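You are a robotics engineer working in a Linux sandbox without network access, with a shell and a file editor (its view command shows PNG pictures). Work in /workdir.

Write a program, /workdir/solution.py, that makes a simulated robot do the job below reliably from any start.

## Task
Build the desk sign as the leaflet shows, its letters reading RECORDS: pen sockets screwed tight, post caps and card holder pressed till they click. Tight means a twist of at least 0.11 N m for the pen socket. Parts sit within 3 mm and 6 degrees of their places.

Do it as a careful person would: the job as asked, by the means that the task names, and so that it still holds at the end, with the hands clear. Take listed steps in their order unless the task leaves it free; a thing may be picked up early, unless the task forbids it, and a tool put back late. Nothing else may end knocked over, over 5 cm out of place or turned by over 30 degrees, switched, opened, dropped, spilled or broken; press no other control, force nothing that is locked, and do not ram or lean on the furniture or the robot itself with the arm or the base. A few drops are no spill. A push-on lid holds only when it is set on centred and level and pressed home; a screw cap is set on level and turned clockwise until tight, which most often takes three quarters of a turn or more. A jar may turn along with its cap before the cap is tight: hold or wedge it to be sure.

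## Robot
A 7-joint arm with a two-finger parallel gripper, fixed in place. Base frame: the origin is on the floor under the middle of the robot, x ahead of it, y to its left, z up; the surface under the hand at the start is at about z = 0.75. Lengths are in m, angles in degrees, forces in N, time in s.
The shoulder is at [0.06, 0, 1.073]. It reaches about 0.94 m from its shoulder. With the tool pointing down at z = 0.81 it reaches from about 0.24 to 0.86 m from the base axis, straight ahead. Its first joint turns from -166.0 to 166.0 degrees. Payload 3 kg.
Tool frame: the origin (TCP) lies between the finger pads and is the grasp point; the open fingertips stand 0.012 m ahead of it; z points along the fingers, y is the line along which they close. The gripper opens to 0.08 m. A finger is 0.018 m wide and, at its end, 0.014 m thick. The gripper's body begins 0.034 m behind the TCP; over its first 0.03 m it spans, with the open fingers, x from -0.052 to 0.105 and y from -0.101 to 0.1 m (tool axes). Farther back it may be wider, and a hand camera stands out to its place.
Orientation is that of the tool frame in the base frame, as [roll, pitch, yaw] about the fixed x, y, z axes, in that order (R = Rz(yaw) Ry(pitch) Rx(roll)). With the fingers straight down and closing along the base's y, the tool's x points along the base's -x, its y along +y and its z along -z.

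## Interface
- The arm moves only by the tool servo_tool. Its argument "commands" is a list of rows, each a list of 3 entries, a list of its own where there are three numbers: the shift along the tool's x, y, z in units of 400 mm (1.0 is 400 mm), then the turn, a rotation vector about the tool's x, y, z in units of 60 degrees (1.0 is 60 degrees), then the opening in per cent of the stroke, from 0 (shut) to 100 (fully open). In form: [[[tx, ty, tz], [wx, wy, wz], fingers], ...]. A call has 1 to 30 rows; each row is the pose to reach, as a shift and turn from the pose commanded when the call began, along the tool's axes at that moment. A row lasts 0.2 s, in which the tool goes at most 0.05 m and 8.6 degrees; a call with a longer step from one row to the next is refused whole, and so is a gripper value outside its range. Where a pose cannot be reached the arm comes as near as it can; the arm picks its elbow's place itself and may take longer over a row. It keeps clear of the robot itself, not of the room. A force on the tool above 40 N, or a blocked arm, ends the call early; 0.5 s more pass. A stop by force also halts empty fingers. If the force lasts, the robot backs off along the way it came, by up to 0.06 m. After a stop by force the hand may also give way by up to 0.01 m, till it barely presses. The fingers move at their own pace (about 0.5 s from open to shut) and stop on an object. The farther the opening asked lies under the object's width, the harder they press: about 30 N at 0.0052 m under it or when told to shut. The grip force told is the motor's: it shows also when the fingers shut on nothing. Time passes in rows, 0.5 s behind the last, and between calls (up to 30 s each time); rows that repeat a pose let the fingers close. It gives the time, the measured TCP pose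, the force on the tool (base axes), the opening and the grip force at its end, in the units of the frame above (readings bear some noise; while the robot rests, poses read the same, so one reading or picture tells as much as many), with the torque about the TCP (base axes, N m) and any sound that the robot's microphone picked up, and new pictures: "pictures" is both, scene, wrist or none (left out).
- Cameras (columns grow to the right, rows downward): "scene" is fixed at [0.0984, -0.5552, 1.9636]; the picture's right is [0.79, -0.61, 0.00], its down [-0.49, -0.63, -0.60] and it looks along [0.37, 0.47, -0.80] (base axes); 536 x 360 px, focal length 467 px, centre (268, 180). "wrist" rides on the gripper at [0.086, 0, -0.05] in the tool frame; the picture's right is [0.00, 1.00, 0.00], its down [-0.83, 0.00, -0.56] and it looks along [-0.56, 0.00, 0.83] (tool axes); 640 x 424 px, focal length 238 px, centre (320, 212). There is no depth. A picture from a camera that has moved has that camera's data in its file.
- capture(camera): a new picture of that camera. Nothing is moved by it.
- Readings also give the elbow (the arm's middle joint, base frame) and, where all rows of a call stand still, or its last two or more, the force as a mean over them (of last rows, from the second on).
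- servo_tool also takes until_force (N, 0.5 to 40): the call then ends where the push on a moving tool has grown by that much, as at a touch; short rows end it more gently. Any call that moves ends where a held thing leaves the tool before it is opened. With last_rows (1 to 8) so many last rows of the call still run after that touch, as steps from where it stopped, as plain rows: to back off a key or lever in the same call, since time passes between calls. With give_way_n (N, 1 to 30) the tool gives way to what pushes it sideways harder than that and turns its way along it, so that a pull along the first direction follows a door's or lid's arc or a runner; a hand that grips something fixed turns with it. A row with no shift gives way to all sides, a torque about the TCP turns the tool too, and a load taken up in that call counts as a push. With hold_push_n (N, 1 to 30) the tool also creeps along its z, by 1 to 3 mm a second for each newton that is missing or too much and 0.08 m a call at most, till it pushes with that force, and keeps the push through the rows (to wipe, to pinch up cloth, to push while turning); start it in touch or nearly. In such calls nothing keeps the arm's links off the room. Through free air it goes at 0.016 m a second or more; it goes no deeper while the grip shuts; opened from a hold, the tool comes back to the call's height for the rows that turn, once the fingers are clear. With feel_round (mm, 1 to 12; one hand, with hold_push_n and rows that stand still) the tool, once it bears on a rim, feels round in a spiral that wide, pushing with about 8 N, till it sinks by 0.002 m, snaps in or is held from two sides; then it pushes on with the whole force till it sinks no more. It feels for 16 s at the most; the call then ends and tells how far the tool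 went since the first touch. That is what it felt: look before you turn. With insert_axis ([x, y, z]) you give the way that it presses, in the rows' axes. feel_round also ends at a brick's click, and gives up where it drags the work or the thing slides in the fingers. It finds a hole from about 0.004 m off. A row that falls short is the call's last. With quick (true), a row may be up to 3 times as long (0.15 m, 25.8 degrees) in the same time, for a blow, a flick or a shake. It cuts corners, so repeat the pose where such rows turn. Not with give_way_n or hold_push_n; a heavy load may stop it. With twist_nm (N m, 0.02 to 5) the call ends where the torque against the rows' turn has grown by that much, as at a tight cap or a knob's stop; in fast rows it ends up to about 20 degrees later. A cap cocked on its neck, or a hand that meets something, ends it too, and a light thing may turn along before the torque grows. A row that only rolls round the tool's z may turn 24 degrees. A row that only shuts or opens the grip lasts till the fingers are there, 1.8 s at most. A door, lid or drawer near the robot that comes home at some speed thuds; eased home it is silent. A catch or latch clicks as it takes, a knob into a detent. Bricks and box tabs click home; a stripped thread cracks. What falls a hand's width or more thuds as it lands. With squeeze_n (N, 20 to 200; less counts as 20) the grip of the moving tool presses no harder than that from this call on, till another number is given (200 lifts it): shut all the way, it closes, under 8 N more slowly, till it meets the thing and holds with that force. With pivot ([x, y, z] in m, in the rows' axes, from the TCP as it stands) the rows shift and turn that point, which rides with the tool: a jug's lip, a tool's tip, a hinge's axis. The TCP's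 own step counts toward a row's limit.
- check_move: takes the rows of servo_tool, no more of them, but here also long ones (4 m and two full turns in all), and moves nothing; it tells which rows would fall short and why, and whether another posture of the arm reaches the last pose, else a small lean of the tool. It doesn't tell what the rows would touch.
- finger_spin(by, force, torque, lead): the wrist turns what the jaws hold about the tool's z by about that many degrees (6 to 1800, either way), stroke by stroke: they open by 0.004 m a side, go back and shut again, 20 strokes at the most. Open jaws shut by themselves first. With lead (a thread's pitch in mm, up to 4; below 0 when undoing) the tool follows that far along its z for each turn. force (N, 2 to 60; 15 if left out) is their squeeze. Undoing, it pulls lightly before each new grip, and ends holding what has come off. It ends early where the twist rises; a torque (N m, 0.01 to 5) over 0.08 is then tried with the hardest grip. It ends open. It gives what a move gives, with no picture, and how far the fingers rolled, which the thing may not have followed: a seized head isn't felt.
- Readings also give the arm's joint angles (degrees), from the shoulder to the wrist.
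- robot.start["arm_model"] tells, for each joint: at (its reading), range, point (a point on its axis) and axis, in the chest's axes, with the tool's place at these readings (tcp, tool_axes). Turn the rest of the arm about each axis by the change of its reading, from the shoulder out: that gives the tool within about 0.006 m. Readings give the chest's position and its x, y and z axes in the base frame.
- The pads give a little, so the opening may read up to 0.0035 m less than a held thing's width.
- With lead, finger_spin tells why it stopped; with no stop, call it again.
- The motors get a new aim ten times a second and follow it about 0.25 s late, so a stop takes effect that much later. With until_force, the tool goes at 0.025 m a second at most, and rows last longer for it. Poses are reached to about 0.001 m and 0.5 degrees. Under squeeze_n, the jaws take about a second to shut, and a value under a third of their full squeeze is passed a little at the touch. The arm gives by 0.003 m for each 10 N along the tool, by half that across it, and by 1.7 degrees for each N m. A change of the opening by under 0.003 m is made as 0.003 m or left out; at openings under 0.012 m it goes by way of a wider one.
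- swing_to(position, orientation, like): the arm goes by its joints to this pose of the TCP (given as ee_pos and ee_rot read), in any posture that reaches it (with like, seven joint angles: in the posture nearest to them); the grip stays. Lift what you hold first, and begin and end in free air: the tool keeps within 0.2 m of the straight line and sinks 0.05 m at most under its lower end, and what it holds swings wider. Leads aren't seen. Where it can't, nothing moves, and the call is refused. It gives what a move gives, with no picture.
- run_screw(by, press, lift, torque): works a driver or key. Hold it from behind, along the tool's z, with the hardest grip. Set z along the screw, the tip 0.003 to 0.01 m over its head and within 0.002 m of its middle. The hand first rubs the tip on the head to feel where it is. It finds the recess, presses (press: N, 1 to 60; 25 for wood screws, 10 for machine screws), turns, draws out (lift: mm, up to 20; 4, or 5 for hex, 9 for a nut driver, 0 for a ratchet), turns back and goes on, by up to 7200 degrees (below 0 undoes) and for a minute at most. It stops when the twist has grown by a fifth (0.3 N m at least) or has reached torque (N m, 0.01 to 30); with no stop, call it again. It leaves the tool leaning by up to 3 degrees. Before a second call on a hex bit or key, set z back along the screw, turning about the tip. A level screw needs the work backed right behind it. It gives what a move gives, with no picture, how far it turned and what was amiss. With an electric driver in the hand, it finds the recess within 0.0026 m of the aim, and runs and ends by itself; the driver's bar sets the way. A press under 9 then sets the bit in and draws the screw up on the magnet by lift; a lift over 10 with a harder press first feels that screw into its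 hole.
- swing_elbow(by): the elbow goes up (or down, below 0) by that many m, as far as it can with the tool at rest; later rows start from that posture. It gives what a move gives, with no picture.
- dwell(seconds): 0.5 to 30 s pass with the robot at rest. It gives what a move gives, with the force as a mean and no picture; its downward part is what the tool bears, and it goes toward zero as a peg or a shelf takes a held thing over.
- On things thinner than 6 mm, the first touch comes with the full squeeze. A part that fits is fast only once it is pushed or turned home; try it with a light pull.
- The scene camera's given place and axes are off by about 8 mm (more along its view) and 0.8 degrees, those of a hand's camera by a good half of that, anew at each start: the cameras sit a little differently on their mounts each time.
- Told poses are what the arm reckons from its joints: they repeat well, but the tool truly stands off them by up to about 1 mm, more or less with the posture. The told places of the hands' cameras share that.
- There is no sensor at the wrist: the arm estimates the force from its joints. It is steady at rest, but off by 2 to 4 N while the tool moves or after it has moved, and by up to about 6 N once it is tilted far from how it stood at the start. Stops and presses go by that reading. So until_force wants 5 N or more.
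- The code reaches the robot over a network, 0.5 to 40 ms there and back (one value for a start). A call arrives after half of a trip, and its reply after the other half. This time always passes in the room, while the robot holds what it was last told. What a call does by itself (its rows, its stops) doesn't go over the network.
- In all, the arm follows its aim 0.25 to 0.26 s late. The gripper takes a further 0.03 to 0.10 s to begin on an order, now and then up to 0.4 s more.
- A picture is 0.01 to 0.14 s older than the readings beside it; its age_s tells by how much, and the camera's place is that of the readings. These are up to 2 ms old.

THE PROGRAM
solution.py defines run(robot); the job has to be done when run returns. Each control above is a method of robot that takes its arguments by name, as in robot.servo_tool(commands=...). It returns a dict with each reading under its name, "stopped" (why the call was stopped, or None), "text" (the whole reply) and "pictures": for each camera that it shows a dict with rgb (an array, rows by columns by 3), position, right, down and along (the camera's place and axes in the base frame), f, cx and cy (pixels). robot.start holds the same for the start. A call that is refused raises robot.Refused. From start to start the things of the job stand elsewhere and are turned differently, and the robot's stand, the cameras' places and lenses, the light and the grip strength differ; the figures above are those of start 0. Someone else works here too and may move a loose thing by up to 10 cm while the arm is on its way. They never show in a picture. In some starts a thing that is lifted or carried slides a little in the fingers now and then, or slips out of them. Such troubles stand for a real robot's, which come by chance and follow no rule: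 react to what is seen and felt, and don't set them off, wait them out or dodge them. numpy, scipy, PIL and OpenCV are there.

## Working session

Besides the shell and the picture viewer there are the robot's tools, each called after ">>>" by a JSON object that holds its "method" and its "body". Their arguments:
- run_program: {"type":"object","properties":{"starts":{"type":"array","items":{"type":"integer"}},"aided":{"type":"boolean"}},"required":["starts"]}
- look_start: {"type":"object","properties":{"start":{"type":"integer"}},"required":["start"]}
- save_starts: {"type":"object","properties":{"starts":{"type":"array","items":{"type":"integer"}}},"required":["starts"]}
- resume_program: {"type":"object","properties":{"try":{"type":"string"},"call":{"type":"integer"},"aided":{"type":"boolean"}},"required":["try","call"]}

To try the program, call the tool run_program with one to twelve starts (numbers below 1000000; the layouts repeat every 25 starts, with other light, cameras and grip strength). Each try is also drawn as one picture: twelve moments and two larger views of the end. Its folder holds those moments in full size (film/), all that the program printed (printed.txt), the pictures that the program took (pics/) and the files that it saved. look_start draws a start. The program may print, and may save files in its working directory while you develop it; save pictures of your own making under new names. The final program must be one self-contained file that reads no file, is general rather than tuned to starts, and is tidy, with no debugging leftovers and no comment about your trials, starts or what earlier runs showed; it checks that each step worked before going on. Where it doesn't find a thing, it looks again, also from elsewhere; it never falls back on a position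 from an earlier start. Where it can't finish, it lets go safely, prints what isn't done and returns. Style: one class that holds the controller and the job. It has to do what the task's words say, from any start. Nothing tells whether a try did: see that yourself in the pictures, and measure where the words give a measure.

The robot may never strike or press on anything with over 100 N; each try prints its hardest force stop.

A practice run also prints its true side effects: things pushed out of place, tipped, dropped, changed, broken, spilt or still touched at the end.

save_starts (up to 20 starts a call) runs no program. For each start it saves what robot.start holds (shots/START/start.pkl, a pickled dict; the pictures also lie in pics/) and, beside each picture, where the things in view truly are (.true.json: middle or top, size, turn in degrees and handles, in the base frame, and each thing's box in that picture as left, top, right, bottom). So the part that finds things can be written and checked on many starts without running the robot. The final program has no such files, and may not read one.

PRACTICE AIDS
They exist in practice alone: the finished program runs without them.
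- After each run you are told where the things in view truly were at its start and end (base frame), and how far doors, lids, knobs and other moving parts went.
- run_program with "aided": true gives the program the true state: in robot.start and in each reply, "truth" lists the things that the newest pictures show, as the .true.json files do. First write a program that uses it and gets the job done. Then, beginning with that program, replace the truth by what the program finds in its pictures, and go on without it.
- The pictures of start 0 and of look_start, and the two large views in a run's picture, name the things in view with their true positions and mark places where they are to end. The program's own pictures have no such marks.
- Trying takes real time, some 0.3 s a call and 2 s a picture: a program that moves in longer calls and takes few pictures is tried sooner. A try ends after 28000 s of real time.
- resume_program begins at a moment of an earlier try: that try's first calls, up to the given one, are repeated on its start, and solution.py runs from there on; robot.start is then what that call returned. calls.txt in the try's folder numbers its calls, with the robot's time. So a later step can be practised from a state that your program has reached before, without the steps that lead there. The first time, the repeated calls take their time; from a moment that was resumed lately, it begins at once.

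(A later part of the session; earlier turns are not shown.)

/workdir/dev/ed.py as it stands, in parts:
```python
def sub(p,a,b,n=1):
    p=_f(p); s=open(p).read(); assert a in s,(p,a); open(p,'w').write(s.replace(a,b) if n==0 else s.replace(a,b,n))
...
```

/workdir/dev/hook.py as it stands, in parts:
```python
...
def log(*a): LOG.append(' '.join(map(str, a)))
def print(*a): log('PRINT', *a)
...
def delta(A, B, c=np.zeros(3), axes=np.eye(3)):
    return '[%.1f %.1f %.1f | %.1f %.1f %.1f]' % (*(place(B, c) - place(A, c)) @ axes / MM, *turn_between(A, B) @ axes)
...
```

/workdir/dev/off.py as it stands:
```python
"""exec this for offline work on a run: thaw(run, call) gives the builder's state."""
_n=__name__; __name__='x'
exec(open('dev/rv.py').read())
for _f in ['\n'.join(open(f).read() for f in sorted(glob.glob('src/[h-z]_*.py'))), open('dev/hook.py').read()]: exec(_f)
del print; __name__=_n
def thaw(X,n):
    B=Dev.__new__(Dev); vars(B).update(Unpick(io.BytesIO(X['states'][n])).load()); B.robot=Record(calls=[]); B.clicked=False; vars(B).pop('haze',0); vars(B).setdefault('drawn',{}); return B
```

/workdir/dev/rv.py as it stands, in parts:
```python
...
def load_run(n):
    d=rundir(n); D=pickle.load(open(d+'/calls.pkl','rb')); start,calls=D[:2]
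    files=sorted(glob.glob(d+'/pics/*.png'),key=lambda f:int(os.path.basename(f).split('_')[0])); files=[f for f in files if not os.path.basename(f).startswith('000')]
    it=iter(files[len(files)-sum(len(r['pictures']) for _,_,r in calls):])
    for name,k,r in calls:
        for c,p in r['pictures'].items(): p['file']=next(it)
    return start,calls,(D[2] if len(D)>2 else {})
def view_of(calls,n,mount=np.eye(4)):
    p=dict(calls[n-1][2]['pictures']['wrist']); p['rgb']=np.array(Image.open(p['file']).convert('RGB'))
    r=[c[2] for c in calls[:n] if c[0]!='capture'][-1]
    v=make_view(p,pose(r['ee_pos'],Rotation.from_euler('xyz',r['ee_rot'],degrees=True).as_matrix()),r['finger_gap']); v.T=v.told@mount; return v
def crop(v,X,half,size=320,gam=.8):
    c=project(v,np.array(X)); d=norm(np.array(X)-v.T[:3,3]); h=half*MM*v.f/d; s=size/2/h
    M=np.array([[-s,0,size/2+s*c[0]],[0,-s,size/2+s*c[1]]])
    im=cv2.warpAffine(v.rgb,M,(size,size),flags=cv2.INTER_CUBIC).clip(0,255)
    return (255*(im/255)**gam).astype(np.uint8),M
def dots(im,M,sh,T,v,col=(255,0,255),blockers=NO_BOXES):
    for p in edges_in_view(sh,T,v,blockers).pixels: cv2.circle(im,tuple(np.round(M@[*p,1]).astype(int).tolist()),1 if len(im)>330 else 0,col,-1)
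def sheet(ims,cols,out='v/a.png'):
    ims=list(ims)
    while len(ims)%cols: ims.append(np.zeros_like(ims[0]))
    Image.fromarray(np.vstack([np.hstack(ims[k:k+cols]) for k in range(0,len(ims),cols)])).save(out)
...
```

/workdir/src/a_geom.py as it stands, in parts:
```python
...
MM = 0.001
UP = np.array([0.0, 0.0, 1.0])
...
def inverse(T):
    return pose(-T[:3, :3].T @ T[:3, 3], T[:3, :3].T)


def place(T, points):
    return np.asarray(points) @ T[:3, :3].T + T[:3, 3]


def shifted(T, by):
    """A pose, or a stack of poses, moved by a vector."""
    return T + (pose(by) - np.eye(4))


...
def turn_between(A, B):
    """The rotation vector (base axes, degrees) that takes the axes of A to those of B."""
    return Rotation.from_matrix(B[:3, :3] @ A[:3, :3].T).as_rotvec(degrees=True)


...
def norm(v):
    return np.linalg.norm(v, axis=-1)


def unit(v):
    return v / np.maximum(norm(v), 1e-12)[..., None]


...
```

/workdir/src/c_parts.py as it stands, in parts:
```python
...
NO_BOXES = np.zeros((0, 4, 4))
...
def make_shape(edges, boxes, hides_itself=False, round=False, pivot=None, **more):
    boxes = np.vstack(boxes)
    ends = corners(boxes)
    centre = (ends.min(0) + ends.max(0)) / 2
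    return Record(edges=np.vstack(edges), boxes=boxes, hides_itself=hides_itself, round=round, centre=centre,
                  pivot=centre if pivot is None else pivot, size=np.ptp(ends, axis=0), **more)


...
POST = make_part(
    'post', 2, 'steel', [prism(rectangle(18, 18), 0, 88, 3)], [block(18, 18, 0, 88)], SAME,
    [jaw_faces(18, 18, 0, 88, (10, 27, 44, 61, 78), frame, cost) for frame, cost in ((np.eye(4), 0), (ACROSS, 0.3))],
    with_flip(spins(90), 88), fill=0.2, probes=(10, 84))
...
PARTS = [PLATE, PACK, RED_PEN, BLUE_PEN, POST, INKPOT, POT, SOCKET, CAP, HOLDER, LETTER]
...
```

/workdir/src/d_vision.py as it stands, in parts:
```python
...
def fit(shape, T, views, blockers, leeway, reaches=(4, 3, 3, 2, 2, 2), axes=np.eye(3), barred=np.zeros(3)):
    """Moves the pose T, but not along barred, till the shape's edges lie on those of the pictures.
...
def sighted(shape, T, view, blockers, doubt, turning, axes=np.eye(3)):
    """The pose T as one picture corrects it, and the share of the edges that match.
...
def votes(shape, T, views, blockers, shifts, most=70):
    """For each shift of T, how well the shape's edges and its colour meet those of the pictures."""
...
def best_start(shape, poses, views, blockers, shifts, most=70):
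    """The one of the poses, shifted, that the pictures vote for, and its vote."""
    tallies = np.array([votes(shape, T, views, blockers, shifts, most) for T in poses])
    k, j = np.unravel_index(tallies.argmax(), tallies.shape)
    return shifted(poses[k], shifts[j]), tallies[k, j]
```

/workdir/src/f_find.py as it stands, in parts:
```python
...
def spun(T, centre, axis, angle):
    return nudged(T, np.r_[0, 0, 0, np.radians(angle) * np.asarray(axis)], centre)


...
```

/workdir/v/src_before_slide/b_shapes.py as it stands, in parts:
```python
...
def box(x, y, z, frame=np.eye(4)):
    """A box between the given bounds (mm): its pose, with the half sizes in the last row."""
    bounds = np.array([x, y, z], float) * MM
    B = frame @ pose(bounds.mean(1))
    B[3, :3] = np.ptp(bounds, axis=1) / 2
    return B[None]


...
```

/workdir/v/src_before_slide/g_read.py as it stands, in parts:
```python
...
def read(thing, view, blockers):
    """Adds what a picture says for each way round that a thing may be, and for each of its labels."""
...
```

```bash
cd /workdir && cat src/e_arm.py | sed -n 1,127p
```

```text
# ---------------------------------------------------------------- the arm

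CAMERA = pose((0.086, 0, -0.05)) @ turn('y', -34.2) @ turn('z', 90)     # on the hand, as told
FINGERTIP, WIDE = 12 * MM, 80 * MM
HAND_BODY = np.vstack([
    box((-22, 22), (-102, 102), (-50, -34)), box((-27, 27), (-102, 102), (-70, -50)),
    box((-33, 33), (-102, 102), (-105, -70)), box((-45, 45), (-92, 92), (-155, -100)),
    box((-53, -20), (-32, 32), (-85, -43)), box((25, 85), (-9, 9), (-92, -58)), box((-17, 17), (-12, 12), (-28, 1), CAMERA)])
SHUT_FINGERS = np.vstack([box((-wide, wide), (0, side * thick), z) for side in (-1, 1)
                          for wide, thick, z in ((9.5, 14.7, (-9, 12.3)), (11, 21, (-21, -9)), (11, 27, (-40, -21)))])
FACING = np.array([1.0, 0.0, 0.0])
OPEN_FINGERS = make_shape(      # their lines that face the camera, by y and z, and the side that is paler
    [edge_rows([9, side * y0, z0], [9, side * y1, z1], FACING, FACING, HOLLOW, (0, side * paler, 0), 1.5)
     for side in (-1, 1) for y0, z0, y1, z1, paler in (
         (49.3, -5, 49.3, 9, 1), (54.4, -5, 54.4, 9, -1), (40.5, 9.7, 54, 9.7, 0), (47.4, -5.9, 40, -12.3, 1), (56.3, -6, 65, -19.5, -1))],
    [block(18, 108, -20, 10)])


def finger_boxes(gap):
    """The fingers at an opening, or at each of a list of openings."""
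    boxes = np.tile(SHUT_FINGERS, np.shape(gap) + (1, 1, 1))
    boxes[..., 1, 3] += np.multiply.outer(gap, np.sign(SHUT_FINGERS[:, 1, 3])) / 2
    return boxes


def arm_model(start):
    """The joints' axes and the tool's pose at the start readings, in the base frame."""
    model = start['arm_model']
    chest = pose(start['chest position'], Rotation.from_matrix(np.array(start['chest axes']).T).as_matrix())
    tool = pose(model['tcp'], Rotation.from_matrix(np.array(model['tool_axes']).T).as_matrix())
    axes = unit(np.array(model['axis'])) @ chest[:3, :3].T
    return Record(axes=axes, points=place(chest, model['point']), tool=chest @ tool,
                  skews=np.cross(axes[:, None], -np.eye(3)),
                  angles=np.array(model['at']), limits=np.array(model['range']).T)


def forward(arm, q):
    """For a stack of joint angles: the tool's poses, the joints' axes and points on them."""
    R, p = np.tile(np.eye(3), (len(q), 1, 1)), np.zeros((len(q), 3))
    axes, points = [], []
    for angle, axis, K, point in zip(np.radians(q - arm.angles).T, arm.axes, arm.skews, arm.points):
        axes.append(R @ axis)
        points.append(R @ point + p)
        R = R @ (np.eye(3) + np.sin(angle)[:, None, None] * K + (1 - np.cos(angle))[:, None, None] * (K @ K))
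        p = points[-1] - R @ point
    T = np.tile(np.eye(4), (len(q), 1, 1))
    T[:, :3, :3], T[:, :3, 3] = R, p
    return T @ arm.tool, np.stack(axes, 1), np.stack(points, 1)


def follow(arm, q, paths):
    """The joint angles along paths (step, path, 4, 4) with the least joint motion, and the miss."""
    q, trail, miss = np.array(q, float), [], 0.0
    for goals in paths:
        for _ in range(3):
            T, axes, points = forward(arm, q)
            error = np.c_[goals[:, :3, 3] - T[:, :3, 3],
                          0.5 * np.cross(T[:, :3, :3], goals[:, :3, :3], axis=1).sum(2)]
            J = np.concatenate([np.cross(axes, T[:, None, :3, 3] - points), axes], 2)
            step = (J @ np.linalg.solve(J.swapaxes(1, 2) @ J + 1e-4 * np.eye(6), error[..., None]))[..., 0]
            q = q + np.clip(np.degrees(step), -25, 25)
        trail.append(q)
        miss = np.maximum(miss, norm(error))
    return np.array(trail), miss


def joint_room(arm, q):
    """How many degrees the joints are from their ends, and elbow and wrist from being straight."""
    room = np.minimum(q - arm.limits[0], arm.limits[1] - q).min(-1)
    return np.minimum(room, np.minimum(q[..., 3] - 30, q[..., 5] - 6))


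def arm_clearance(arm, q, boxes):
    """The least gap of the forearm and wrist, taken as balls, to the boxes."""
    T, axes, points = forward(arm, q)
    elbow, wrist, along, side = points[:, 3], points[:, 4], axes[:, 4], axes[:, 5]
    housing = [T[:, :3, 3] - back * T[:, :3, 2] for back in (0.16, 0.19, 0.22, 0.245)]
    balls = [(elbow, 0.10), (wrist - 0.33 * along, 0.08), (wrist - 0.25 * along, 0.07), (wrist, 0.058),
             ((wrist + housing[1]) / 2, 0.06)] + [(centre, 0.052) for centre in housing]
    balls += [(wrist + 0.072 * side - back * along, 0.058) for back in (0, 0.06, 0.12, 0.18)]
    centres, radii = zip(*balls)
    return (point_gaps(np.stack(centres, 1), boxes).min(2) - radii).min(1)


def yaw_and_lean(T):
    """A hand pose as the yaw of the upright hand and the turn that then leans it."""
    axis = np.cross(-UP, T[:3, 2])
    lean = unit(axis) * np.arctan2(norm(axis), -T[2, 2])
    yaw = heading(-Rotation.from_rotvec(-lean).apply(T[:3, 0]))
    return yaw, turn('z', -yaw)[:3, :3] @ lean


def blend(A, B, shares, long_way=False):
    """Poses between two poses of the hand: straight in place, even in yaw and in lean."""
    (yaw_a, lean_a), (yaw_b, lean_b) = yaw_and_lean(A), yaw_and_lean(B)
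    swing = wrap(yaw_b - yaw_a)
    swing -= long_way * np.copysign(360, swing)
    shares = np.asarray(shares, float)[:, None]
    R = (Rotation.from_rotvec((yaw_a + shares * swing) * UP, degrees=True)
         * Rotation.from_rotvec(lean_a + shares * (lean_b - lean_a)) * Rotation.from_rotvec([0, np.pi, 0]))
    out = np.tile(np.eye(4), (len(shares), 1, 1))
    out[:, :3, :3], out[:, :3, 3] = R.as_matrix(), A[:3, 3] + shares * (B[:3, 3] - A[:3, 3])
    return out


def waypoints(A, B, long_way=False, stride=0.035, swing=7.0):
    """The poses from A (left out) to B, at most stride and swing apart."""
    rough = blend(A, B, np.linspace(0, 1, 9), long_way)
    angle = 8 * max(norm(turn_between(a, b)) for a, b in zip(rough, rough[1:]))
    count = max(1, int(np.ceil(max(norm(B[:3, 3] - A[:3, 3]) / stride, angle / swing))))
    return blend(A, B, np.arange(1, count + 1) / count, long_way)


def postures(arm, tools):
    """Joint angles for each tool pose with the elbow up, and how much room the joints have."""
    paths, seeds = [], []
    for T in tools:
        bearing = heading(T[:3, 3] - arm.points[0])
        yaw = bearing + np.clip(wrap(yaw_and_lean(T)[0] - bearing - 45), -160, 160) + 45
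        seeds.append([bearing, 25, 0, 120, 0, 35, bearing - yaw])
        paths.append(blend(hand(T[:3, 3], yaw), T, [0, 0, 0.2, 0.4, 0.6, 0.8, 1, 1]))
    paths = np.array(paths).swapaxes(0, 1)
    q = follow(arm, seeds, paths[:-1])[0][-1]
    trail, miss = follow(arm, q, paths[-1:])
    return trail[-1], np.where(miss < 0.002, joint_room(arm, trail[-1]), -99)
```

```bash
cd /workdir && sed -n 95,153p runs/025_start33/log.txt | cut -c1-200; cat dev/rv.py | head -70
```

```text
  TAKE #206 post   (-422.7 66.7 8.0 | 0.0 0.0 -1.2) tool (-422.7 66.6 69.0 | -180.0 0.0 -1.2) open 24 cost 0.1 home cpu 31
   refit #209 post 0.74 (-421.4 66.9 8.0 | 0.0 0.0 0.1) [1.3 0.3 0.0 | 0.0 0.0 1.3] [3.2 0. ]
     #211 servo_ until_for=9 z 68.9 F [-1.8, 0.1, 0.9] gap 32.1  
   refit #212 post 0.54 (-420.5 66.7 8.0 | 0.0 0.0 0.1) [0.9 -0.2 0.0 | 0.0 -0.0 0.1] [4. 0.]
  OVER #214
     #219 servo_  z 107.7 F [-2.6, 0.9, 6.1] gap 17.7 row 2: the force on the tool passed its limit at 53 N (the readings are from after the stop) 
   hold #220 0.60 [0.2 -0.0 0.7 | -0.3 2.2 0.1]
   follow #220 plinth 0.61 [10.4 -3.1 -0.0 | -0.0 -0.0 -1.0]
   seat [-0.1 -0.0 -0.0 | -0.0 -0.0 0.0]
     #223 servo_  z 106.7 F [-4.6, 3.0, 7.7] gap 17.7 row 2: the force on the tool passed its limit at 50 N (the readings are from after the stop) 
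   hold #224 0.70 [0.0 0.2 0.2 | -0.1 1.0 0.0]
   follow #224 plinth 0.63 [0.5 0.0 -0.0 | 0.0 0.0 -0.1]
   seat [-0.2 0.6 0.0 | 0.0 -0.0 0.0]
     #227 servo_  z 107.6 F [-0.8, 1.9, 8.5] gap 17.7 row 2: the force on the tool passed its limit at 47 N (the readings are from after the stop) 
   hold #228 0.72 [-0.1 -0.1 -0.2 | -0.0 -1.3 0.0]
   follow #228 plinth 0.62 [-0.1 -0.1 0.0 | -0.0 -0.0 -0.1]
   seat [0.4 1.2 0.0 | 0.0 -0.0 0.0]
     #231 servo_  z 107.3 F [-2.5, 0.6, 9.4] gap 17.7 row 2: the force on the tool passed its limit at 52 N (the readings are from after the stop) 
   hold #232 0.70 [-0.1 0.1 -0.2 | -0.0 -0.9 0.0]
   follow #232 plinth 0.62 [0.0 0.2 -0.0 | 0.0 -0.0 -0.0]
   seat [0.7 0.2 0.0 | 0.0 -0.0 -0.0]
PRINT the post does not come over its seat
     #236 servo_  z 83.2 F [-2.0, 0.9, 1.3] gap 17.7 row 3: the force on the tool passed its limit at 108 N (the readings are from after the stop) 
PRINT the arm was stopped in row 3: the force on the tool passed its limit at 108 N (the readings are from after the stop); the commanded pose is now the measured one
STEP #236 3 post  
  OVER #236
   hold #240 0.71 [0.2 -0.0 0.4 | -0.1 3.1 0.0]
   follow #240 plinth 0.62 [0.1 0.1 0.0 | 0.0 -0.0 -0.2]
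   seat [0.3 0.2 0.0 | 0.0 -0.0 0.0]
   hold #244 0.59 [0.1 -0.0 0.3 | -0.2 -0.6 0.1]
   follow #244 plinth 0.61 [0.3 -0.3 -0.0 | 0.0 0.0 0.1]
   seat [0.2 0.2 -0.0 | 0.0 0.0 0.0]
     #247 servo_ until_for=7 z 91.4 F [-1.7, 3.3, 1.8] gap 17.7 row 3: touch 
     #248 servo_ hold_push=10 feel_roun=2.5 z 91.8 F [3.4, 9.0, 4.4] gap 17.7  {'the tool went since the first touch': [0.0, -0.0022, 0.0004]}
     #249 servo_ until_for=7 z 91.8 F [-1.1, 1.8, 0.2] gap 17.7 row 3: touch 
  OVER #250
   hold #253 0.67 [-0.1 0.0 -0.3 | -0.2 0.8 0.1]
   follow #253 plinth 0.61 [-0.3 0.1 -0.0 | 0.0 0.0 -0.0]
   seat [0.2 0.1 -0.0 | 0.0 0.0 0.0]
     #256 servo_ until_for=7 z 91.6 F [3.2, -1.3, 0.6] gap 17.7 row 3: touch 
     #257 servo_ hold_push=10 feel_roun=4 z 91.2 F [-2.3, -2.3, 10.6] gap 17.7  {'the tool went since the first touch': [-0.0014, 0.0006, -0.0002]}
     #258 servo_ until_for=7 z 91.3 F [-0.2, -3.8, 2.4] gap 17.7 row 4: touch 
  OVER #259
   hold #263 0.71 [0.1 -0.1 0.2 | -0.0 -0.8 0.1]
   follow #263 plinth 0.61 [0.0 -0.7 0.0 | -0.0 0.0 -0.1]
   seat [0.5 0.3 0.0 | 0.0 0.0 0.0]
     #266 servo_ until_for=7 z 91.2 F [-0.3, 4.5, 0.5] gap 17.7 row 3: touch 
     #267 servo_ hold_push=10 feel_roun=5 z 91.4 F [0.2, 2.6, 1.5] gap 17.7 row 3: it sank and bears again, or is held from two sides {'the tool went since the first touch': [-0.0029, 0.002, 0.0001]}
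     #268 servo_ until_for=7 z 91.3 F [0.5, 1.0, 2.4] gap 17.7 row 4: touch 
PRINT the post does not go in
     #271 servo_  z 154.7 F [-0.5, 0.2, 1.0] gap 0.0 row 21: the held thing left the tool 
  FORGET #271 post (-99.3 -43.4 92.8 | -0.7 0.8 -55.6)
PRINT the post slipped out
STEP #271 3 post  
   follow #279 plinth 0.66 [-0.4 -0.4 0.0 | -0.0 -0.0 0.1]
   follow #279 tray 0.70 [0.4 0.0 -0.0 | 0.0 0.0 0.1]
   follow #279 tray 0.00 [0.0 0.0 0.0 | 0.0 0.0 0.0]
  FOUND #279 post 0.73 (-67.8 -33.4 33.0 | 90.0 0.0 -159.5)
  SEEK #279 post 1 -> 0
"""rv.py RUN [half=mm] N N ... : the pictures of those calls, cut round the fitted thing, with the fit drawn."""
import sys,pickle,glob,os
for f in sorted(glob.glob('src/[a-g]_*.py')): exec(compile(open(f).read(),f,'exec'))
from PIL import Image
KIND={k.name:k for k in PARTS}
def rundir(n): 
    g=glob.glob(f'runs/{n}*' if '_' not in n else f'runs/{n}'); return g[0]
def load_run(n):
    d=rundir(n); D=pickle.load(open(d+'/calls.pkl','rb')); start,calls=D[:2]
    files=sorted(glob.glob(d+'/pics/*.png'),key=lambda f:int(os.path.basename(f).split('_')[0])); files=[f for f in files if not os.path.basename(f).startswith('000')]
    it=iter(files[len(files)-sum(len(r['pictures']) for _,_,r in calls):])
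    for name,k,r in calls:
        for c,p in r['pictures'].items(): p['file']=next(it)
    return start,calls,(D[2] if len(D)>2 else {})
def view_of(calls,n,mount=np.eye(4)):
    p=dict(calls[n-1][2]['pictures']['wrist']); p['rgb']=np.array(Image.open(p['file']).convert('RGB'))
    r=[c[2] for c in calls[:n] if c[0]!='capture'][-1]
    v=make_view(p,pose(r['ee_pos'],Rotation.from_euler('xyz',r['ee_rot'],degrees=True).as_matrix()),r['finger_gap']); v.T=v.told@mount; return v
def crop(v,X,half,size=320,gam=.8):
    c=project(v,np.array(X)); d=norm(np.array(X)-v.T[:3,3]); h=half*MM*v.f/d; s=size/2/h
    M=np.array([[-s,0,size/2+s*c[0]],[0,-s,size/2+s*c[1]]])
    im=cv2.warpAffine(v.rgb,M,(size,size),flags=cv2.INTER_CUBIC).clip(0,255)
    return (255*(im/255)**gam).astype(np.uint8),M
def dots(im,M,sh,T,v,col=(255,0,255),blockers=NO_BOXES):
    for p in edges_in_view(sh,T,v,blockers).pixels: cv2.circle(im,tuple(np.round(M@[*p,1]).astype(int).tolist()),1 if len(im)>330 else 0,col,-1)
def sheet(ims,cols,out='v/a.png'):
    ims=list(ims)
    while len(ims)%cols: ims.append(np.zeros_like(ims[0]))
    Image.fromarray(np.vstack([np.hstack(ims[k:k+cols]) for k in range(0,len(ims),cols)])).save(out)
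if __name__=='__main__':
    start,calls,X=load_run(sys.argv[1]); a=sys.argv[2:]; o=dict(x.split('=') for x in a if '=' in x); ims=[]
    size=int(o.get('size',320))
    for n in [int(x) for x in a if '=' not in x]:
        n=next(k for k in range(n,len(calls)+1) if 'wrist' in calls[k-1][2]['pictures'])
        v=view_of(calls,n,X.get('mount',np.eye(4))); tr=[t for t in X.get('trace',[]) if t[0]==n]
        if o.get('full'): im=np.ascontiguousarray(v.rgb[::-1,::-1]); M=np.array([[-1,0,639],[0,-1,423.]])
        else: im,M=crop(v,place(tr[0][2],KIND[tr[0][1]].centre) if tr and tr[0][1] in KIND else v.tool[:3,3],float(o.get('half',50)),size)
        for _,name,T in tr*int(o.get('dots',1)): dots(im,M,KIND.get(name,PLINTH),T,v,(255,0,255) if name in KIND else (0,255,0))
        cv2.putText(im,str(n),(2,12),0,.45,(0,255,255)); ims.append(im)
    sheet(ims,min(len(ims),int(o.get('cols',2 if o.get('full') else 1280//size))))
```

```bash
cd /workdir && grep -n "hold #" runs/025_start33/log.txt | sed -n 1,14p | cut -c1-100; python dev/rv.py 025_start33 half=70 size=420 cols=3 dots=0 202 220 240
```

```text
18:   hold #77 0.54 [-0.1 0.1 -0.2 | 0.0 -0.1 0.2]
26:   hold #95 0.75 [0.2 -0.1 0.7 | -0.0 2.0 -0.0]
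35:   hold #113 0.78 [0.0 -0.0 0.2 | -0.0 -0.5 -0.0]
55:   hold #146 0.61 [0.2 0.2 0.5 | -0.0 -1.0 -0.0]
63:   hold #163 0.79 [0.1 0.5 0.3 | -0.1 0.3 0.1]
72:   hold #180 0.77 [0.0 -0.0 0.1 | 0.1 -0.7 0.0]
86:   hold #201 0.64 [0.3 -0.1 0.7 | 0.2 0.7 0.0]
101:   hold #220 0.60 [0.2 -0.0 0.7 | -0.3 2.2 0.1]
105:   hold #224 0.70 [0.0 0.2 0.2 | -0.1 1.0 0.0]
109:   hold #228 0.72 [-0.1 -0.1 -0.2 | -0.0 -1.3 0.0]
113:   hold #232 0.70 [-0.1 0.1 -0.2 | -0.0 -0.9 0.0]
121:   hold #240 0.71 [0.2 -0.0 0.4 | -0.1 3.1 0.0]
124:   hold #244 0.59 [0.1 -0.0 0.3 | -0.2 -0.6 0.1]
131:   hold #253 0.67 [-0.1 0.0 -0.3 | -0.2 0.8 0.1]
```

View /workdir/v/a.png

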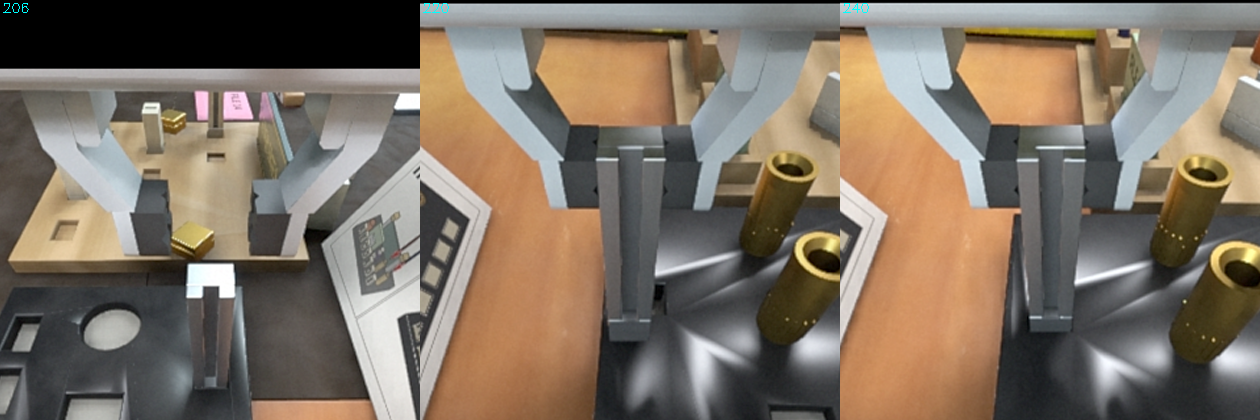

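```bash
cd /workdir && cat > dev/t20.py <<'EOF'
exec(open('dev/off.py').read())
run=sys.argv[1]; start,calls,X=load_run(run); ims=[]
for n in map(int,sys.argv[2:]):
    B=thaw(X,max(k for k in X['states'] if k<=n)); T,name=next((T,name) for m,name,T in X['trace'] if m==n and name!='plinth'); kind=next(k for k in PARTS if k.name==name)
    view=view_of(calls,n,B.mount); view.gains=B.gains; axes=view.tool[:3,:3]
    plain=make_shape([kind.edges],[kind.boxes],kind.hides_itself,kind.round)
    out=[]
    for d in range(-4,34,2):
        U=shifted(T,-d*MM*UP); z=np.zeros((1,3))
        out.append('%d:%.2f/%.2f/%.2f'%(d,votes(plain,U,[view],NO_BOXES,z,200)[0],votes(kind,U,[view],NO_BOXES,z,200)[0],fit(kind,U,[view],NO_BOXES,(1,1,.5,1,1,1),(2,2))[1]))
    print(n,' '.join(out))
    for d in (0,23):
        im,M=crop(view,place(T,kind.centre),70,420); dots(im,M,kind,shifted(T,-d*MM*UP),view); ims.append(im)
sheet(ims,len(ims)//2 if len(ims)>4 else len(ims))
EOF
OMP_NUM_THREADS=1 python dev/t20.py 025_start33 201 220 240
```

```text
201 -4:0.25/0.15/0.65 -2:0.29/0.16/0.57 0:0.29/0.16/0.65 2:0.19/0.02/0.49 4:0.18/-0.00/0.43 6:0.14/0.00/0.44 8:0.14/-0.01/0.36 10:0.14/0.03/0.32 12:0.19/0.14/0.37 14:0.24/0.19/0.50 16:0.23/0.19/0.51 18:0.21/0.11/0.41 20:0.18/0.07/0.33 22:0.16/0.06/0.32 24:0.16/0.06/0.36 26:0.16/0.06/0.32 28:0.15/0.06/0.30 30:0.16/0.06/0.35 32:0.16/0.06/0.31
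220 -4:0.28/0.36/0.66 -2:0.26/0.32/0.49 0:0.28/0.26/0.60 2:0.30/0.33/0.63 4:0.27/0.29/0.57 6:0.24/0.34/0.57 8:0.25/0.40/0.62 10:0.24/0.40/0.60 12:0.22/0.34/0.52 14:0.23/0.33/0.62 16:0.21/0.31/0.55 18:0.25/0.36/0.61 20:0.26/0.35/0.52 22:0.35/0.49/0.78 24:0.26/0.38/0.65 26:0.25/0.34/0.64 28:0.25/0.35/0.61 30:0.23/0.29/0.54 32:0.20/0.31/0.51
240 -4:0.33/0.43/0.71 -2:0.38/0.44/0.51 0:0.37/0.37/0.73 2:0.33/0.47/0.64 4:0.33/0.53/0.71 6:0.25/0.44/0.49 8:0.19/0.32/0.42 10:0.22/0.34/0.44 12:0.27/0.40/0.57 14:0.35/0.46/0.70 16:0.25/0.37/0.49 18:0.27/0.39/0.47 20:0.29/0.41/0.54 22:0.35/0.52/0.61 24:0.24/0.36/0.43 26:0.23/0.33/0.42 28:0.26/0.38/0.47 30:0.26/0.34/0.47 32:0.23/0.36/0.41
```

View /workdir/v/a.png

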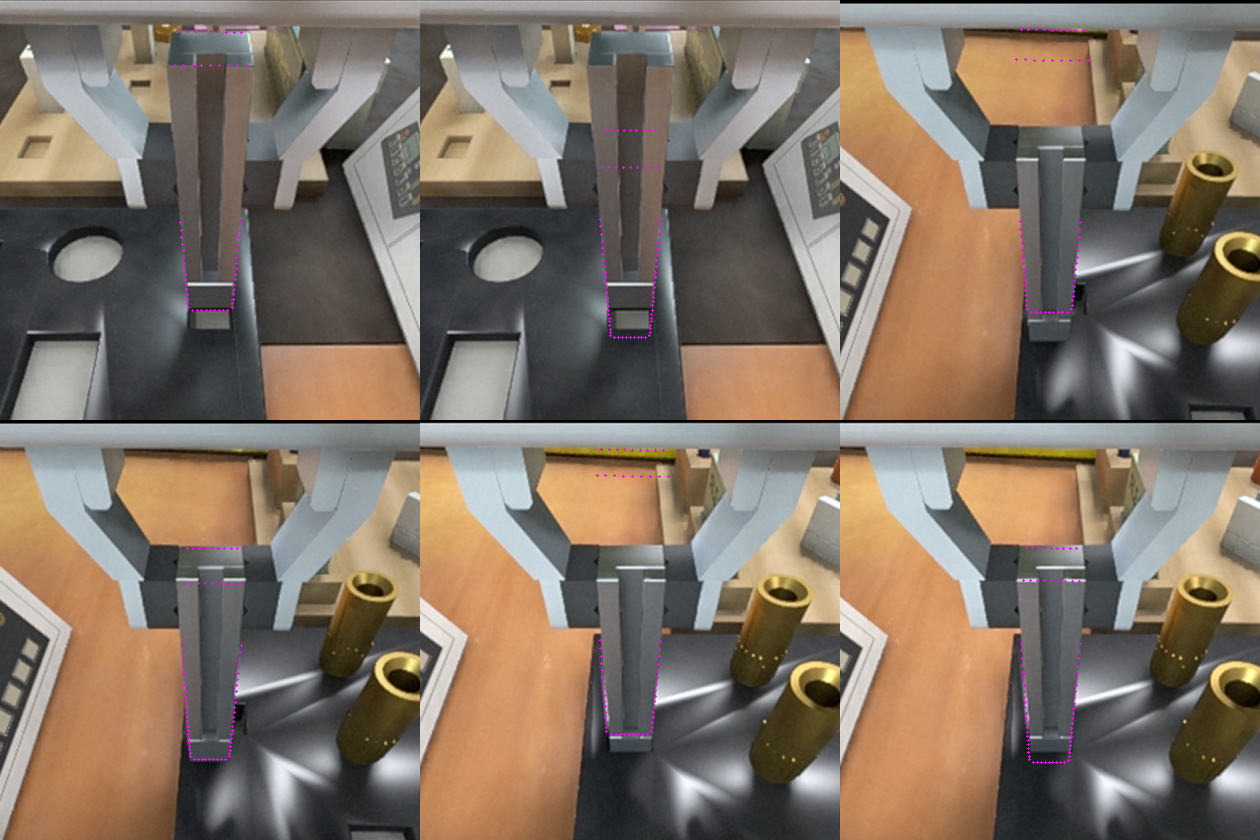

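```bash
cd /workdir && cat dev/ed.py && cat > /tmp/e1.py <<'EOF'
exec(open('dev/ed.py').read())
sub('e','''SHUT_FINGERS = np.vstack([box((-wide, wide), (0, side * thick), z) for side in (-1, 1)
                          for wide, thick, z in ((9.5, 14.7, (-9, 12.3)), (11, 21, (-21, -9)), (11, 27, (-40, -21)))])''',
'''SHUT_FINGERS = np.vstack([box((-wide, wide), side * np.array(y), z) for side in (-1, 1) for wide, y, z in (
    (9.5, (0, 14.7), (-13, 12.3)), (11, (2.5, 21), (-21, -9)), (11, (2.5, 27), (-40, -21)))])''')
EOF
python /tmp/e1.py; cat > dev/t19.py <<'EOF'
# every hold check of some runs: local fit against the wide search
exec(open('dev/off.py').read())
import re
def wide(kind,T,view,blockers,colour):
    axes=view.tool[:3,:3]; c=place(T,kind.centre)
    across=unit(np.cross(c-view.T[:3,3],axes[:,1])); slip=(across+3*across[2]*UP)/(1+3*across[2]**2)
    sh=kind if colour else make_shape([kind.edges],[kind.boxes],kind.hides_itself,kind.round)
    out=[]
    for d in (0,12,24,36):
        shifts=np.vstack([np.outer(np.arange(-8,8.1,.6),slip),np.outer(np.arange(-6,6,.6),UP)])*MM
        turns=[spun(shifted(T,-d*MM*UP),view.tool[:3,3],axes[:,1],a) for a in (range(-30,31,3) if d==0 else range(-9,10,3))]
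        st,v=best_start(sh,turns,[view],blockers,shifts,120)
        out.append((*sighted(kind,st,view,blockers,(3,.3,4),(.5,10,.5),axes),v))
    return out
for run in sys.argv[1:]:
    start,calls,X=load_run(run); holds=[int(m) for m in re.findall(r'hold #(\d+)',open(f'runs/{run}/log.txt').read())]
    for n in holds:
        B=thaw(X,max(k for k in X['states'] if k<=n)); T,name=next((T,name) for m,name,T in X['trace'] if m==n and name!='plinth'); kind=next(k for k in PARTS if k.name==name)
        view=view_of(calls,n,B.mount); view.gains=B.gains; axes=view.tool[:3,:3]; blockers=NO_BOXES; c=place(T,kind.centre)
        T0,s0=sighted(kind,T,view,blockers,(1,.3,1.5),(.5,1.5,.5),axes); v0=votes(make_shape([kind.edges],[kind.boxes],kind.hides_itself,kind.round),T0,[view],blockers,np.zeros((1,3)),120)[0]
        T1,s1,v=max(wide(kind,T,view,blockers,False),key=lambda o:o[1])
        if (norm(place(T1,kind.centre)-c)>2.5*MM or norm(turn_between(T,T1))>4) and s1>s0 or s0<.45: print(run[9:],n,name,'%.2f -> %.2f  votes %.2f -> %.2f'%(s0,s1,v0,v),delta(T,T1,kind.centre,axes))
    print(run,len(holds))
EOF
OMP_NUM_THREADS=1 python dev/t19.py $(ls runs | grep ^025 | head -6) > /tmp/a.txt 2>&1 & OMP_NUM_THREADS=1 python dev/t19.py $(ls runs | grep ^025 | tail -6) > /tmp/b.txt 2>&1; wait; cat /tmp/a.txt /tmp/b.txt
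```

```text
def sub(p,a,b,n=1):
    p=_f(p); s=open(p).read(); assert a in s,(p,a); open(p,'w').write(s.replace(a,b) if n==0 else s.replace(a,b,n))
def cut(p,a,b,new):
    p=_f(p); s=open(p).read(); i=s.index(a); j=s.index(b,i) if b else len(s); open(p,'w').write(s[:i]+new+s[j:])
def _f(p):
    import glob
    return glob.glob(f'/workdir/src/{p}_*.py')[0] if len(p)==1 else '/workdir/'+p
25 96 pen socket 0.99 -> 1.00  votes 0.54 -> 0.69 [2.8 0.1 1.7 | -0.1 7.8 -0.1]
25 156 pen socket 0.80 -> 0.97  votes 0.71 -> 0.73 [2.5 -0.1 -1.7 | 0.2 0.0 0.3]
25 307 post cap 0.65 -> 0.68  votes 0.45 -> 0.60 [-2.9 -0.3 1.3 | 0.1 -6.4 0.0]
025_start25 13
27 192 pen socket 0.79 -> 1.00  votes 0.73 -> 0.74 [3.2 0.0 -1.9 | 0.0 0.0 0.0]
025_start27 11
28 145 pen socket 1.00 -> 1.00  votes 0.54 -> 0.70 [1.7 -0.2 1.1 | 0.2 5.0 0.3]
28 226 name plate 0.69 -> 0.71  votes 0.48 -> 0.44 [2.3 0.6 4.9 | 0.2 3.8 -0.6]
025_start28 13
29 68 pen socket 0.82 -> 0.85  votes 0.54 -> 0.54 [0.3 0.1 -0.2 | -0.1 6.0 -0.0]
29 146 pen socket 0.41 -> 0.99  votes 0.66 -> 0.67 [5.4 -0.2 -0.3 | 0.3 6.1 0.4]
29 222 name plate 0.55 -> 0.62  votes 0.40 -> 0.41 [2.4 -0.3 8.1 | -0.3 6.0 0.5]
025_start29 14
30 181 pen socket 0.78 -> 1.00  votes 0.68 -> 0.71 [2.6 -0.0 -1.4 | -0.1 -0.1 -0.2]
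30 227 post 0.60 -> 0.68  votes 0.35 -> 0.46 [0.6 -0.1 -3.1 | 0.2 2.2 0.1]
025_start30 14
31 90 pen socket 0.45 -> 0.57  votes 0.40 -> 0.41 [-0.1 0.0 1.3 | -0.0 -3.6 -0.0]
31 106 pen socket 0.74 -> 1.00  votes 0.53 -> 0.69 [4.7 -0.1 3.1 | 0.1 13.0 0.1]
31 242 name plate 0.70 -> 0.73  votes 0.40 -> 0.48 [7.0 0.1 10.4 | 0.6 30.5 -0.2]
025_start31 12
33 95 pen socket 0.75 -> 1.00  votes 0.70 -> 0.74 [4.1 0.1 -2.5 | 0.0 -0.0 0.0]
33 220 post 0.44 -> 0.83  votes 0.23 -> 0.41 [-0.1 0.1 22.6 | -0.0 2.0 -0.1]
33 224 post 0.52 -> 0.84  votes 0.26 -> 0.50 [0.6 0.1 22.2 | 0.2 0.3 -0.0]
33 228 post 0.56 -> 0.80  votes 0.27 -> 0.45 [3.1 0.1 21.1 | 0.3 1.5 -0.1]
33 232 post 0.59 -> 0.72  votes 0.28 -> 0.41 [-0.3 0.1 29.4 | 0.2 0.4 0.1]
33 240 post 0.57 -> 0.67  votes 0.27 -> 0.43 [-0.7 -0.1 21.2 | 0.4 -5.0 -0.0]
33 244 post 0.48 -> 0.77  votes 0.30 -> 0.43 [-0.4 0.0 22.1 | 0.4 -1.4 -0.1]
33 253 post 0.51 -> 0.73  votes 0.32 -> 0.46 [-0.7 -0.1 23.1 | 0.6 -1.9 -0.1]
33 263 post 0.49 -> 0.69  votes 0.32 -> 0.45 [-0.9 0.2 22.3 | 0.4 -2.1 -0.1]
33 290 post 0.86 -> 0.92  votes 0.62 -> 0.47 [-2.3 -0.0 1.1 | 0.0 -0.6 -0.0]
025_start33 22
34 84 pen socket 0.39 -> 0.96  votes 0.55 -> 0.68 [5.6 -0.1 0.4 | -0.2 8.0 -0.2]
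34 216 post 0.71 -> 0.82  votes 0.39 -> 0.46 [-1.5 0.0 4.7 | -0.2 -1.9 0.0]
34 218 post 0.61 -> 0.73  votes 0.35 -> 0.46 [-1.5 -0.2 4.6 | 0.2 -2.2 0.1]
34 234 post 0.68 -> 0.72  votes 0.37 -> 0.45 [-0.5 0.0 4.0 | 0.2 -3.1 -0.1]
34 246 post 0.67 -> 0.82  votes 0.37 -> 0.48 [-0.4 0.0 3.7 | 0.1 -3.1 -0.1]
34 281 name plate 0.69 -> 0.71  votes 0.43 -> 0.53 [0.6 0.3 6.7 | -0.1 6.1 -0.2]
34 300 post cap 0.59 -> 0.65  votes 0.43 -> 0.19 [-4.3 -0.2 4.1 | 0.0 -16.2 0.0]
025_start34 16
025_start35 0
36 150 pen socket 0.80 -> 1.00  votes 0.71 -> 0.74 [3.2 0.1 -1.9 | -0.0 0.2 -0.1]
025_start36 11
38 122 pen socket 0.76 -> 1.00  votes 0.71 -> 0.74 [4.4 0.0 -2.7 | -0.0 0.2 -0.0]
38 190 pen socket 0.75 -> 1.00  votes 0.47 -> 0.73 [5.1 0.1 -3.2 | -0.1 -0.0 -0.2]
025_start38 13
025_start40 3
```

```bash
cd /workdir && cat > dev/t21.py <<'EOF'
exec(open('dev/off.py').read())
ims=[]
for a in sys.argv[1:]:
    run,n=a.split(':'); n=int(n); start,calls,X=load_run(run)
    B=thaw(X,max(k for k in X['states'] if k<=n)); T,name=next((T,name) for m,name,T in X['trace'] if m==n and name!='plinth'); kind=next(k for k in PARTS if k.name==name)
    view=view_of(calls,n,B.mount); view.gains=B.gains
    im,M=crop(view,place(T,kind.centre),36 if kind is not POST else 60,420); dots(im,M,kind,T,view); cv2.putText(im,a,(2,12),0,.45,(0,255,255)); ims.append(im)
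    print(a,np.round((inverse(view.tool)@T)[:3,3]/MM,1),np.round(B.mount[:3,3]/MM,1),view.f)
sheet(ims,3)
EOF
OMP_NUM_THREADS=1 python dev/t21.py 025_start38:122 025_start38:190 025_start27:192 025_start29:146 025_start34:84 025_start34:216
```

```text
025_start38:122 [-27.1  -0.4  30. ] [-6.8  0.3 -7.5] 237.7
025_start38:190 [-27.6  -0.5  29.2] [-6.8  0.3 -7.5] 237.7
025_start27:192 [-27.   -0.1  29.4] [-2.6 -0.8 -2.5] 237.7
025_start29:146 [-27.9   0.5  28.8] [ 4.8 -1.9 -7.9] 237.7
025_start34:84 [-28.4   0.7  27.8] [-0.4  5.4 -1.1] 237.7
025_start34:216 [ 2.   0.3 57.3] [-0.4  5.4 -1.1] 237.7
```

View /workdir/v/a.png

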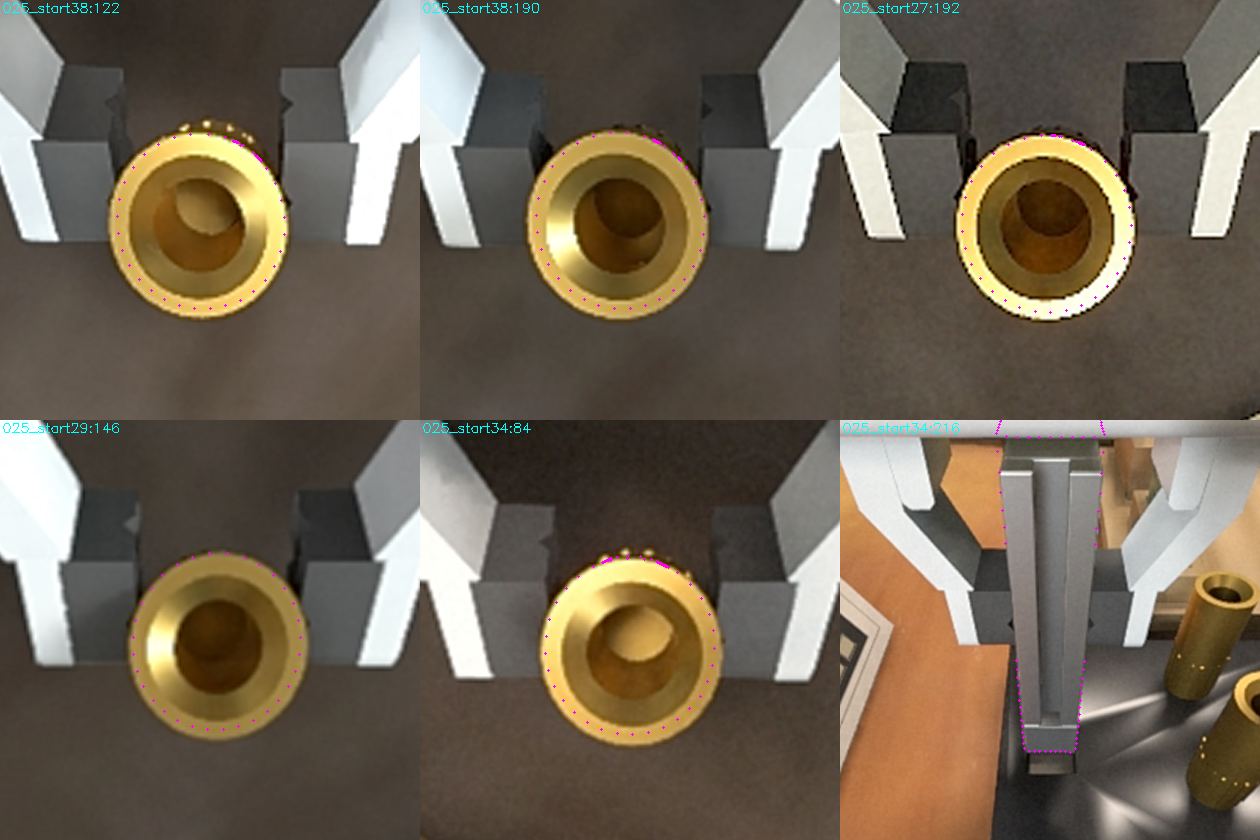

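```bash
cd /workdir && for p in 38:122 38:190 27:192 29:146 34:84 36:150 33:95 30:181 25:156; do r=${p%:*}; n=${p#*:}; echo -n "$p "; grep -B6 -A2 "hold #$n " runs/025_start$r/log.txt | grep -E "TAKE|touch" | cut -c1-130 | tr '\n' ' '; echo; done; cat shots/0/*/*wrist*.true.json 2>/dev/null | head -5; grep -h -A6 -i socket shots/0/pics/*scene*.true.json 2>/dev/null | head -20; ls shots/0
```

```text
38:122   TAKE #109 pen socket   (293.2 -155.1 10.9 | -90.0 0.0 -117.8) tool (326.8 -172.8 21.3 | -180.0 30.0 -27.8) open 28 cost 6.9 asid      #124 servo_ until_for=6 z 38.5 F [-4.5, -2.7, -0.6] gap 22.0 row 14: touch  
38:190   TAKE #179 pen socket   (-418.1 -236.0 10.9 | 90.0 45.0 132.3) tool (-390.0 -210.4 21.3 | 180.0 30.0 42.3) open 28 cost 6.9 aside      #192 servo_ until_for=6 z 37.4 F [-1.1, 0.7, -2.1] gap 21.7 row 14: touch  
27:192   TAKE #179 pen socket   (143.9 -186.7 10.9 | 90.0 15.0 -104.8) tool (107.2 -177.0 21.3 | 180.0 30.0 165.2) open 28 cost 8.0 aside      #194 servo_ until_for=6 z 38.6 F [1.3, -0.3, 1.3] gap 21.7 row 12: touch  
29:146   TAKE #134 pen socket   (-379.2 -190.0 10.9 | -90.0 -0.0 59.5) tool (-412.0 -170.7 21.3 | 180.0 30.0 149.5) open 28 cost 7.1 asid      #148 servo_ until_for=6 z 38.2 F [1.5, 0.5, 0.5] gap 21.6 row 14: touch  
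34:84   TAKE #70 pen socket   (378.4 -192.5 10.9 | 90.0 15.0 132.5) tool (406.4 -166.8 21.3 | 180.0 30.0 42.5) open 28 cost 7.3 aside cp      #86 servo_ until_for=6 z 38.3 F [-0.1, -0.7, 0.3] gap 22.0 row 13: touch  
36:150   TAKE #138 pen socket   (-383.5 -233.8 10.9 | 90.0 30.0 -134.1) tool (-410.8 -207.4 21.3 | -180.0 30.0 135.9) open 28 cost 6.9 as      #152 servo_ until_for=6 z 39.9 F [0.6, -0.7, 0.9] gap 22.1 row 11: touch  
33:95   TAKE #82 pen socket   (341.2 -236.1 10.9 | 90.0 0.0 120.0) tool (374.1 -217.1 21.3 | 180.0 30.0 30.0) open 28 cost 6.9 aside cpu      #97 servo_ until_for=6 z 38.3 F [-0.9, 0.9, 3.1] gap 21.9 row 14: touch  
30:181   TAKE #169 pen socket   (-375.9 -235.9 10.9 | 90.0 0.0 135.5) tool (-349.3 -208.8 21.3 | 180.0 30.0 45.5) open 28 cost 7.6 aside       #183 servo_ until_for=6 z 40.1 F [-0.7, -0.7, 1.0] gap 21.8 row 11: touch  
25:156   TAKE #144 pen socket   (-337.4 -234.6 10.9 | 90.0 15.0 119.6) tool (-304.3 -215.8 21.3 | 180.0 30.0 29.6) open 28 cost 7.4 aside      #158 servo_ until_for=6 z 41.1 F [-1.3, 1.4, -1.5] gap 22.0 row 9: touch  
{"time_s": 0.0, "things": [{"name": "sign plinth", "centre": [0.635, 0.06, 0.766], "size": [0.32, 0.16, 0.033], "yaw": -90.0, "tilt": 0, "foot_top_z": [0.75, 0.783], "box": [34, 232, 224, 293]}, {"name": "letter block", "centre": [0.565, 0.415, 0.78], "size": [0.026, 0.016, 0.044], "yaw": -90.0, "tilt": 0, "foot_top_z": [0.758, 0.802], "box": [296, 236, 311, 257]}, {"name": "letter block", "centre": [0.786, 0.411, 0.772], "size": [0.026, 0.016, 0.044], "yaw": 80.0, "tilt": 0, "foot_top_z": [0.75, 0.794]}, {"name": "letter block", "centre": [0.565, 0.295, 0.78], "size": [0.026, 0.016, 0.044], "yaw": -90.0, "tilt": 0, "foot_top_z": [0.758, 0.802], "box": [230, 236, 251, 257]}, {"name": "letter block", "centre":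 [0.565, 0.475, 0.78], "size": [0.026, 0.016, 0.044], "yaw": -90.0, "tilt": 0, "foot_top_z": [0.758, 0.802], "box": [328, 236, 344, 257]}, {"name": "letter block", "centre": [0.63, 0.325, 0.78], "size": [0.026, 0.016, 0.044], "yaw": -90.0, "tilt": 0, "foot_top_z": [0.758, 0.802], "box": [252, 260, 270, 280]}, {"name": "letter block", "centre": [0.63, 0.445, 0.78], "size": [0.026, 0.016, 0.044], "yaw": -90.0, "tilt": 0, "foot_top_z": [0.758, 0.802], "box": [313, 260, 327, 280]}, {"name": "letter block", "centre": [0.416, 0.268, 0.772], "size": [0.026, 0.016, 0.044], "yaw": -98.0, "tilt": 0, "foot_top_z": [0.75, 0.794], "box": [193, 161, 221, 183]}, {"name": "grooved post", "centre": [0.698, 0.48, 0.802], "size": [0.018, 0.018, 0.088], "yaw": -90.0, "tilt": 0, "foot_top_z": [0.758, 0.846], "box": [331, 281, 342, 321]}, {"name": "grooved post", "centre": [0.698, 0.425, 0.802], "size": [0.018, 0.018, 0.088], "yaw": -90.0, "tilt": 0, "foot_top_z": [0.758, 0.846], "box": [305, 281, 315, 321]}, {"name": "name plate", "centre": [0.75, 0.385, 0.788], "size": [0.172, 0.005, 0.06], "yaw": -90.0, "tilt": 0, "foot_top_z": [0.758, 0.818], "box": [254, 298, 332, 321]}, {"name": "red desk pen", "centre": [0.734, -0.363, 0.834], "size": [0.011, 0.011, 0.132], "yaw": -90.0, "tilt": 2, "foot_top_z": [0.768, 0.9]}, {"name": "blue desk pen", "centre": [0.735, -0.303, 0.834], "size": [0.011, 0.011, 0.132], "yaw": -90.0, "tilt": 2, "foot_top_z": [0.768, 0.9]}, {"name": "clip pot", "centre": [0.642, -0.209, 0.781], "size": [0.036, 0.036, 0.034], "yaw": -18.0, "tilt": 0, "foot_top_z": [0.764, 0.798], "box": [0, 262, 24, 286]}, {"name": "card pack", "centre": [0.735, -0.2, 0.794], "size": [0.088, 0.012, 0.052], "yaw": -90.0, "tilt": 0, "foot_top_z": [0.768, 0.82], "box": [0, 299, 60, 318]}, {"name":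 "violet inkpot", "centre": [0.604, -0.275, 0.791], "size": [0.031, 0.024, 0.054], "yaw": -15.0, "tilt": 0, "foot_top_z": [0.764, 0.818]}]}pics
start.pkl
```

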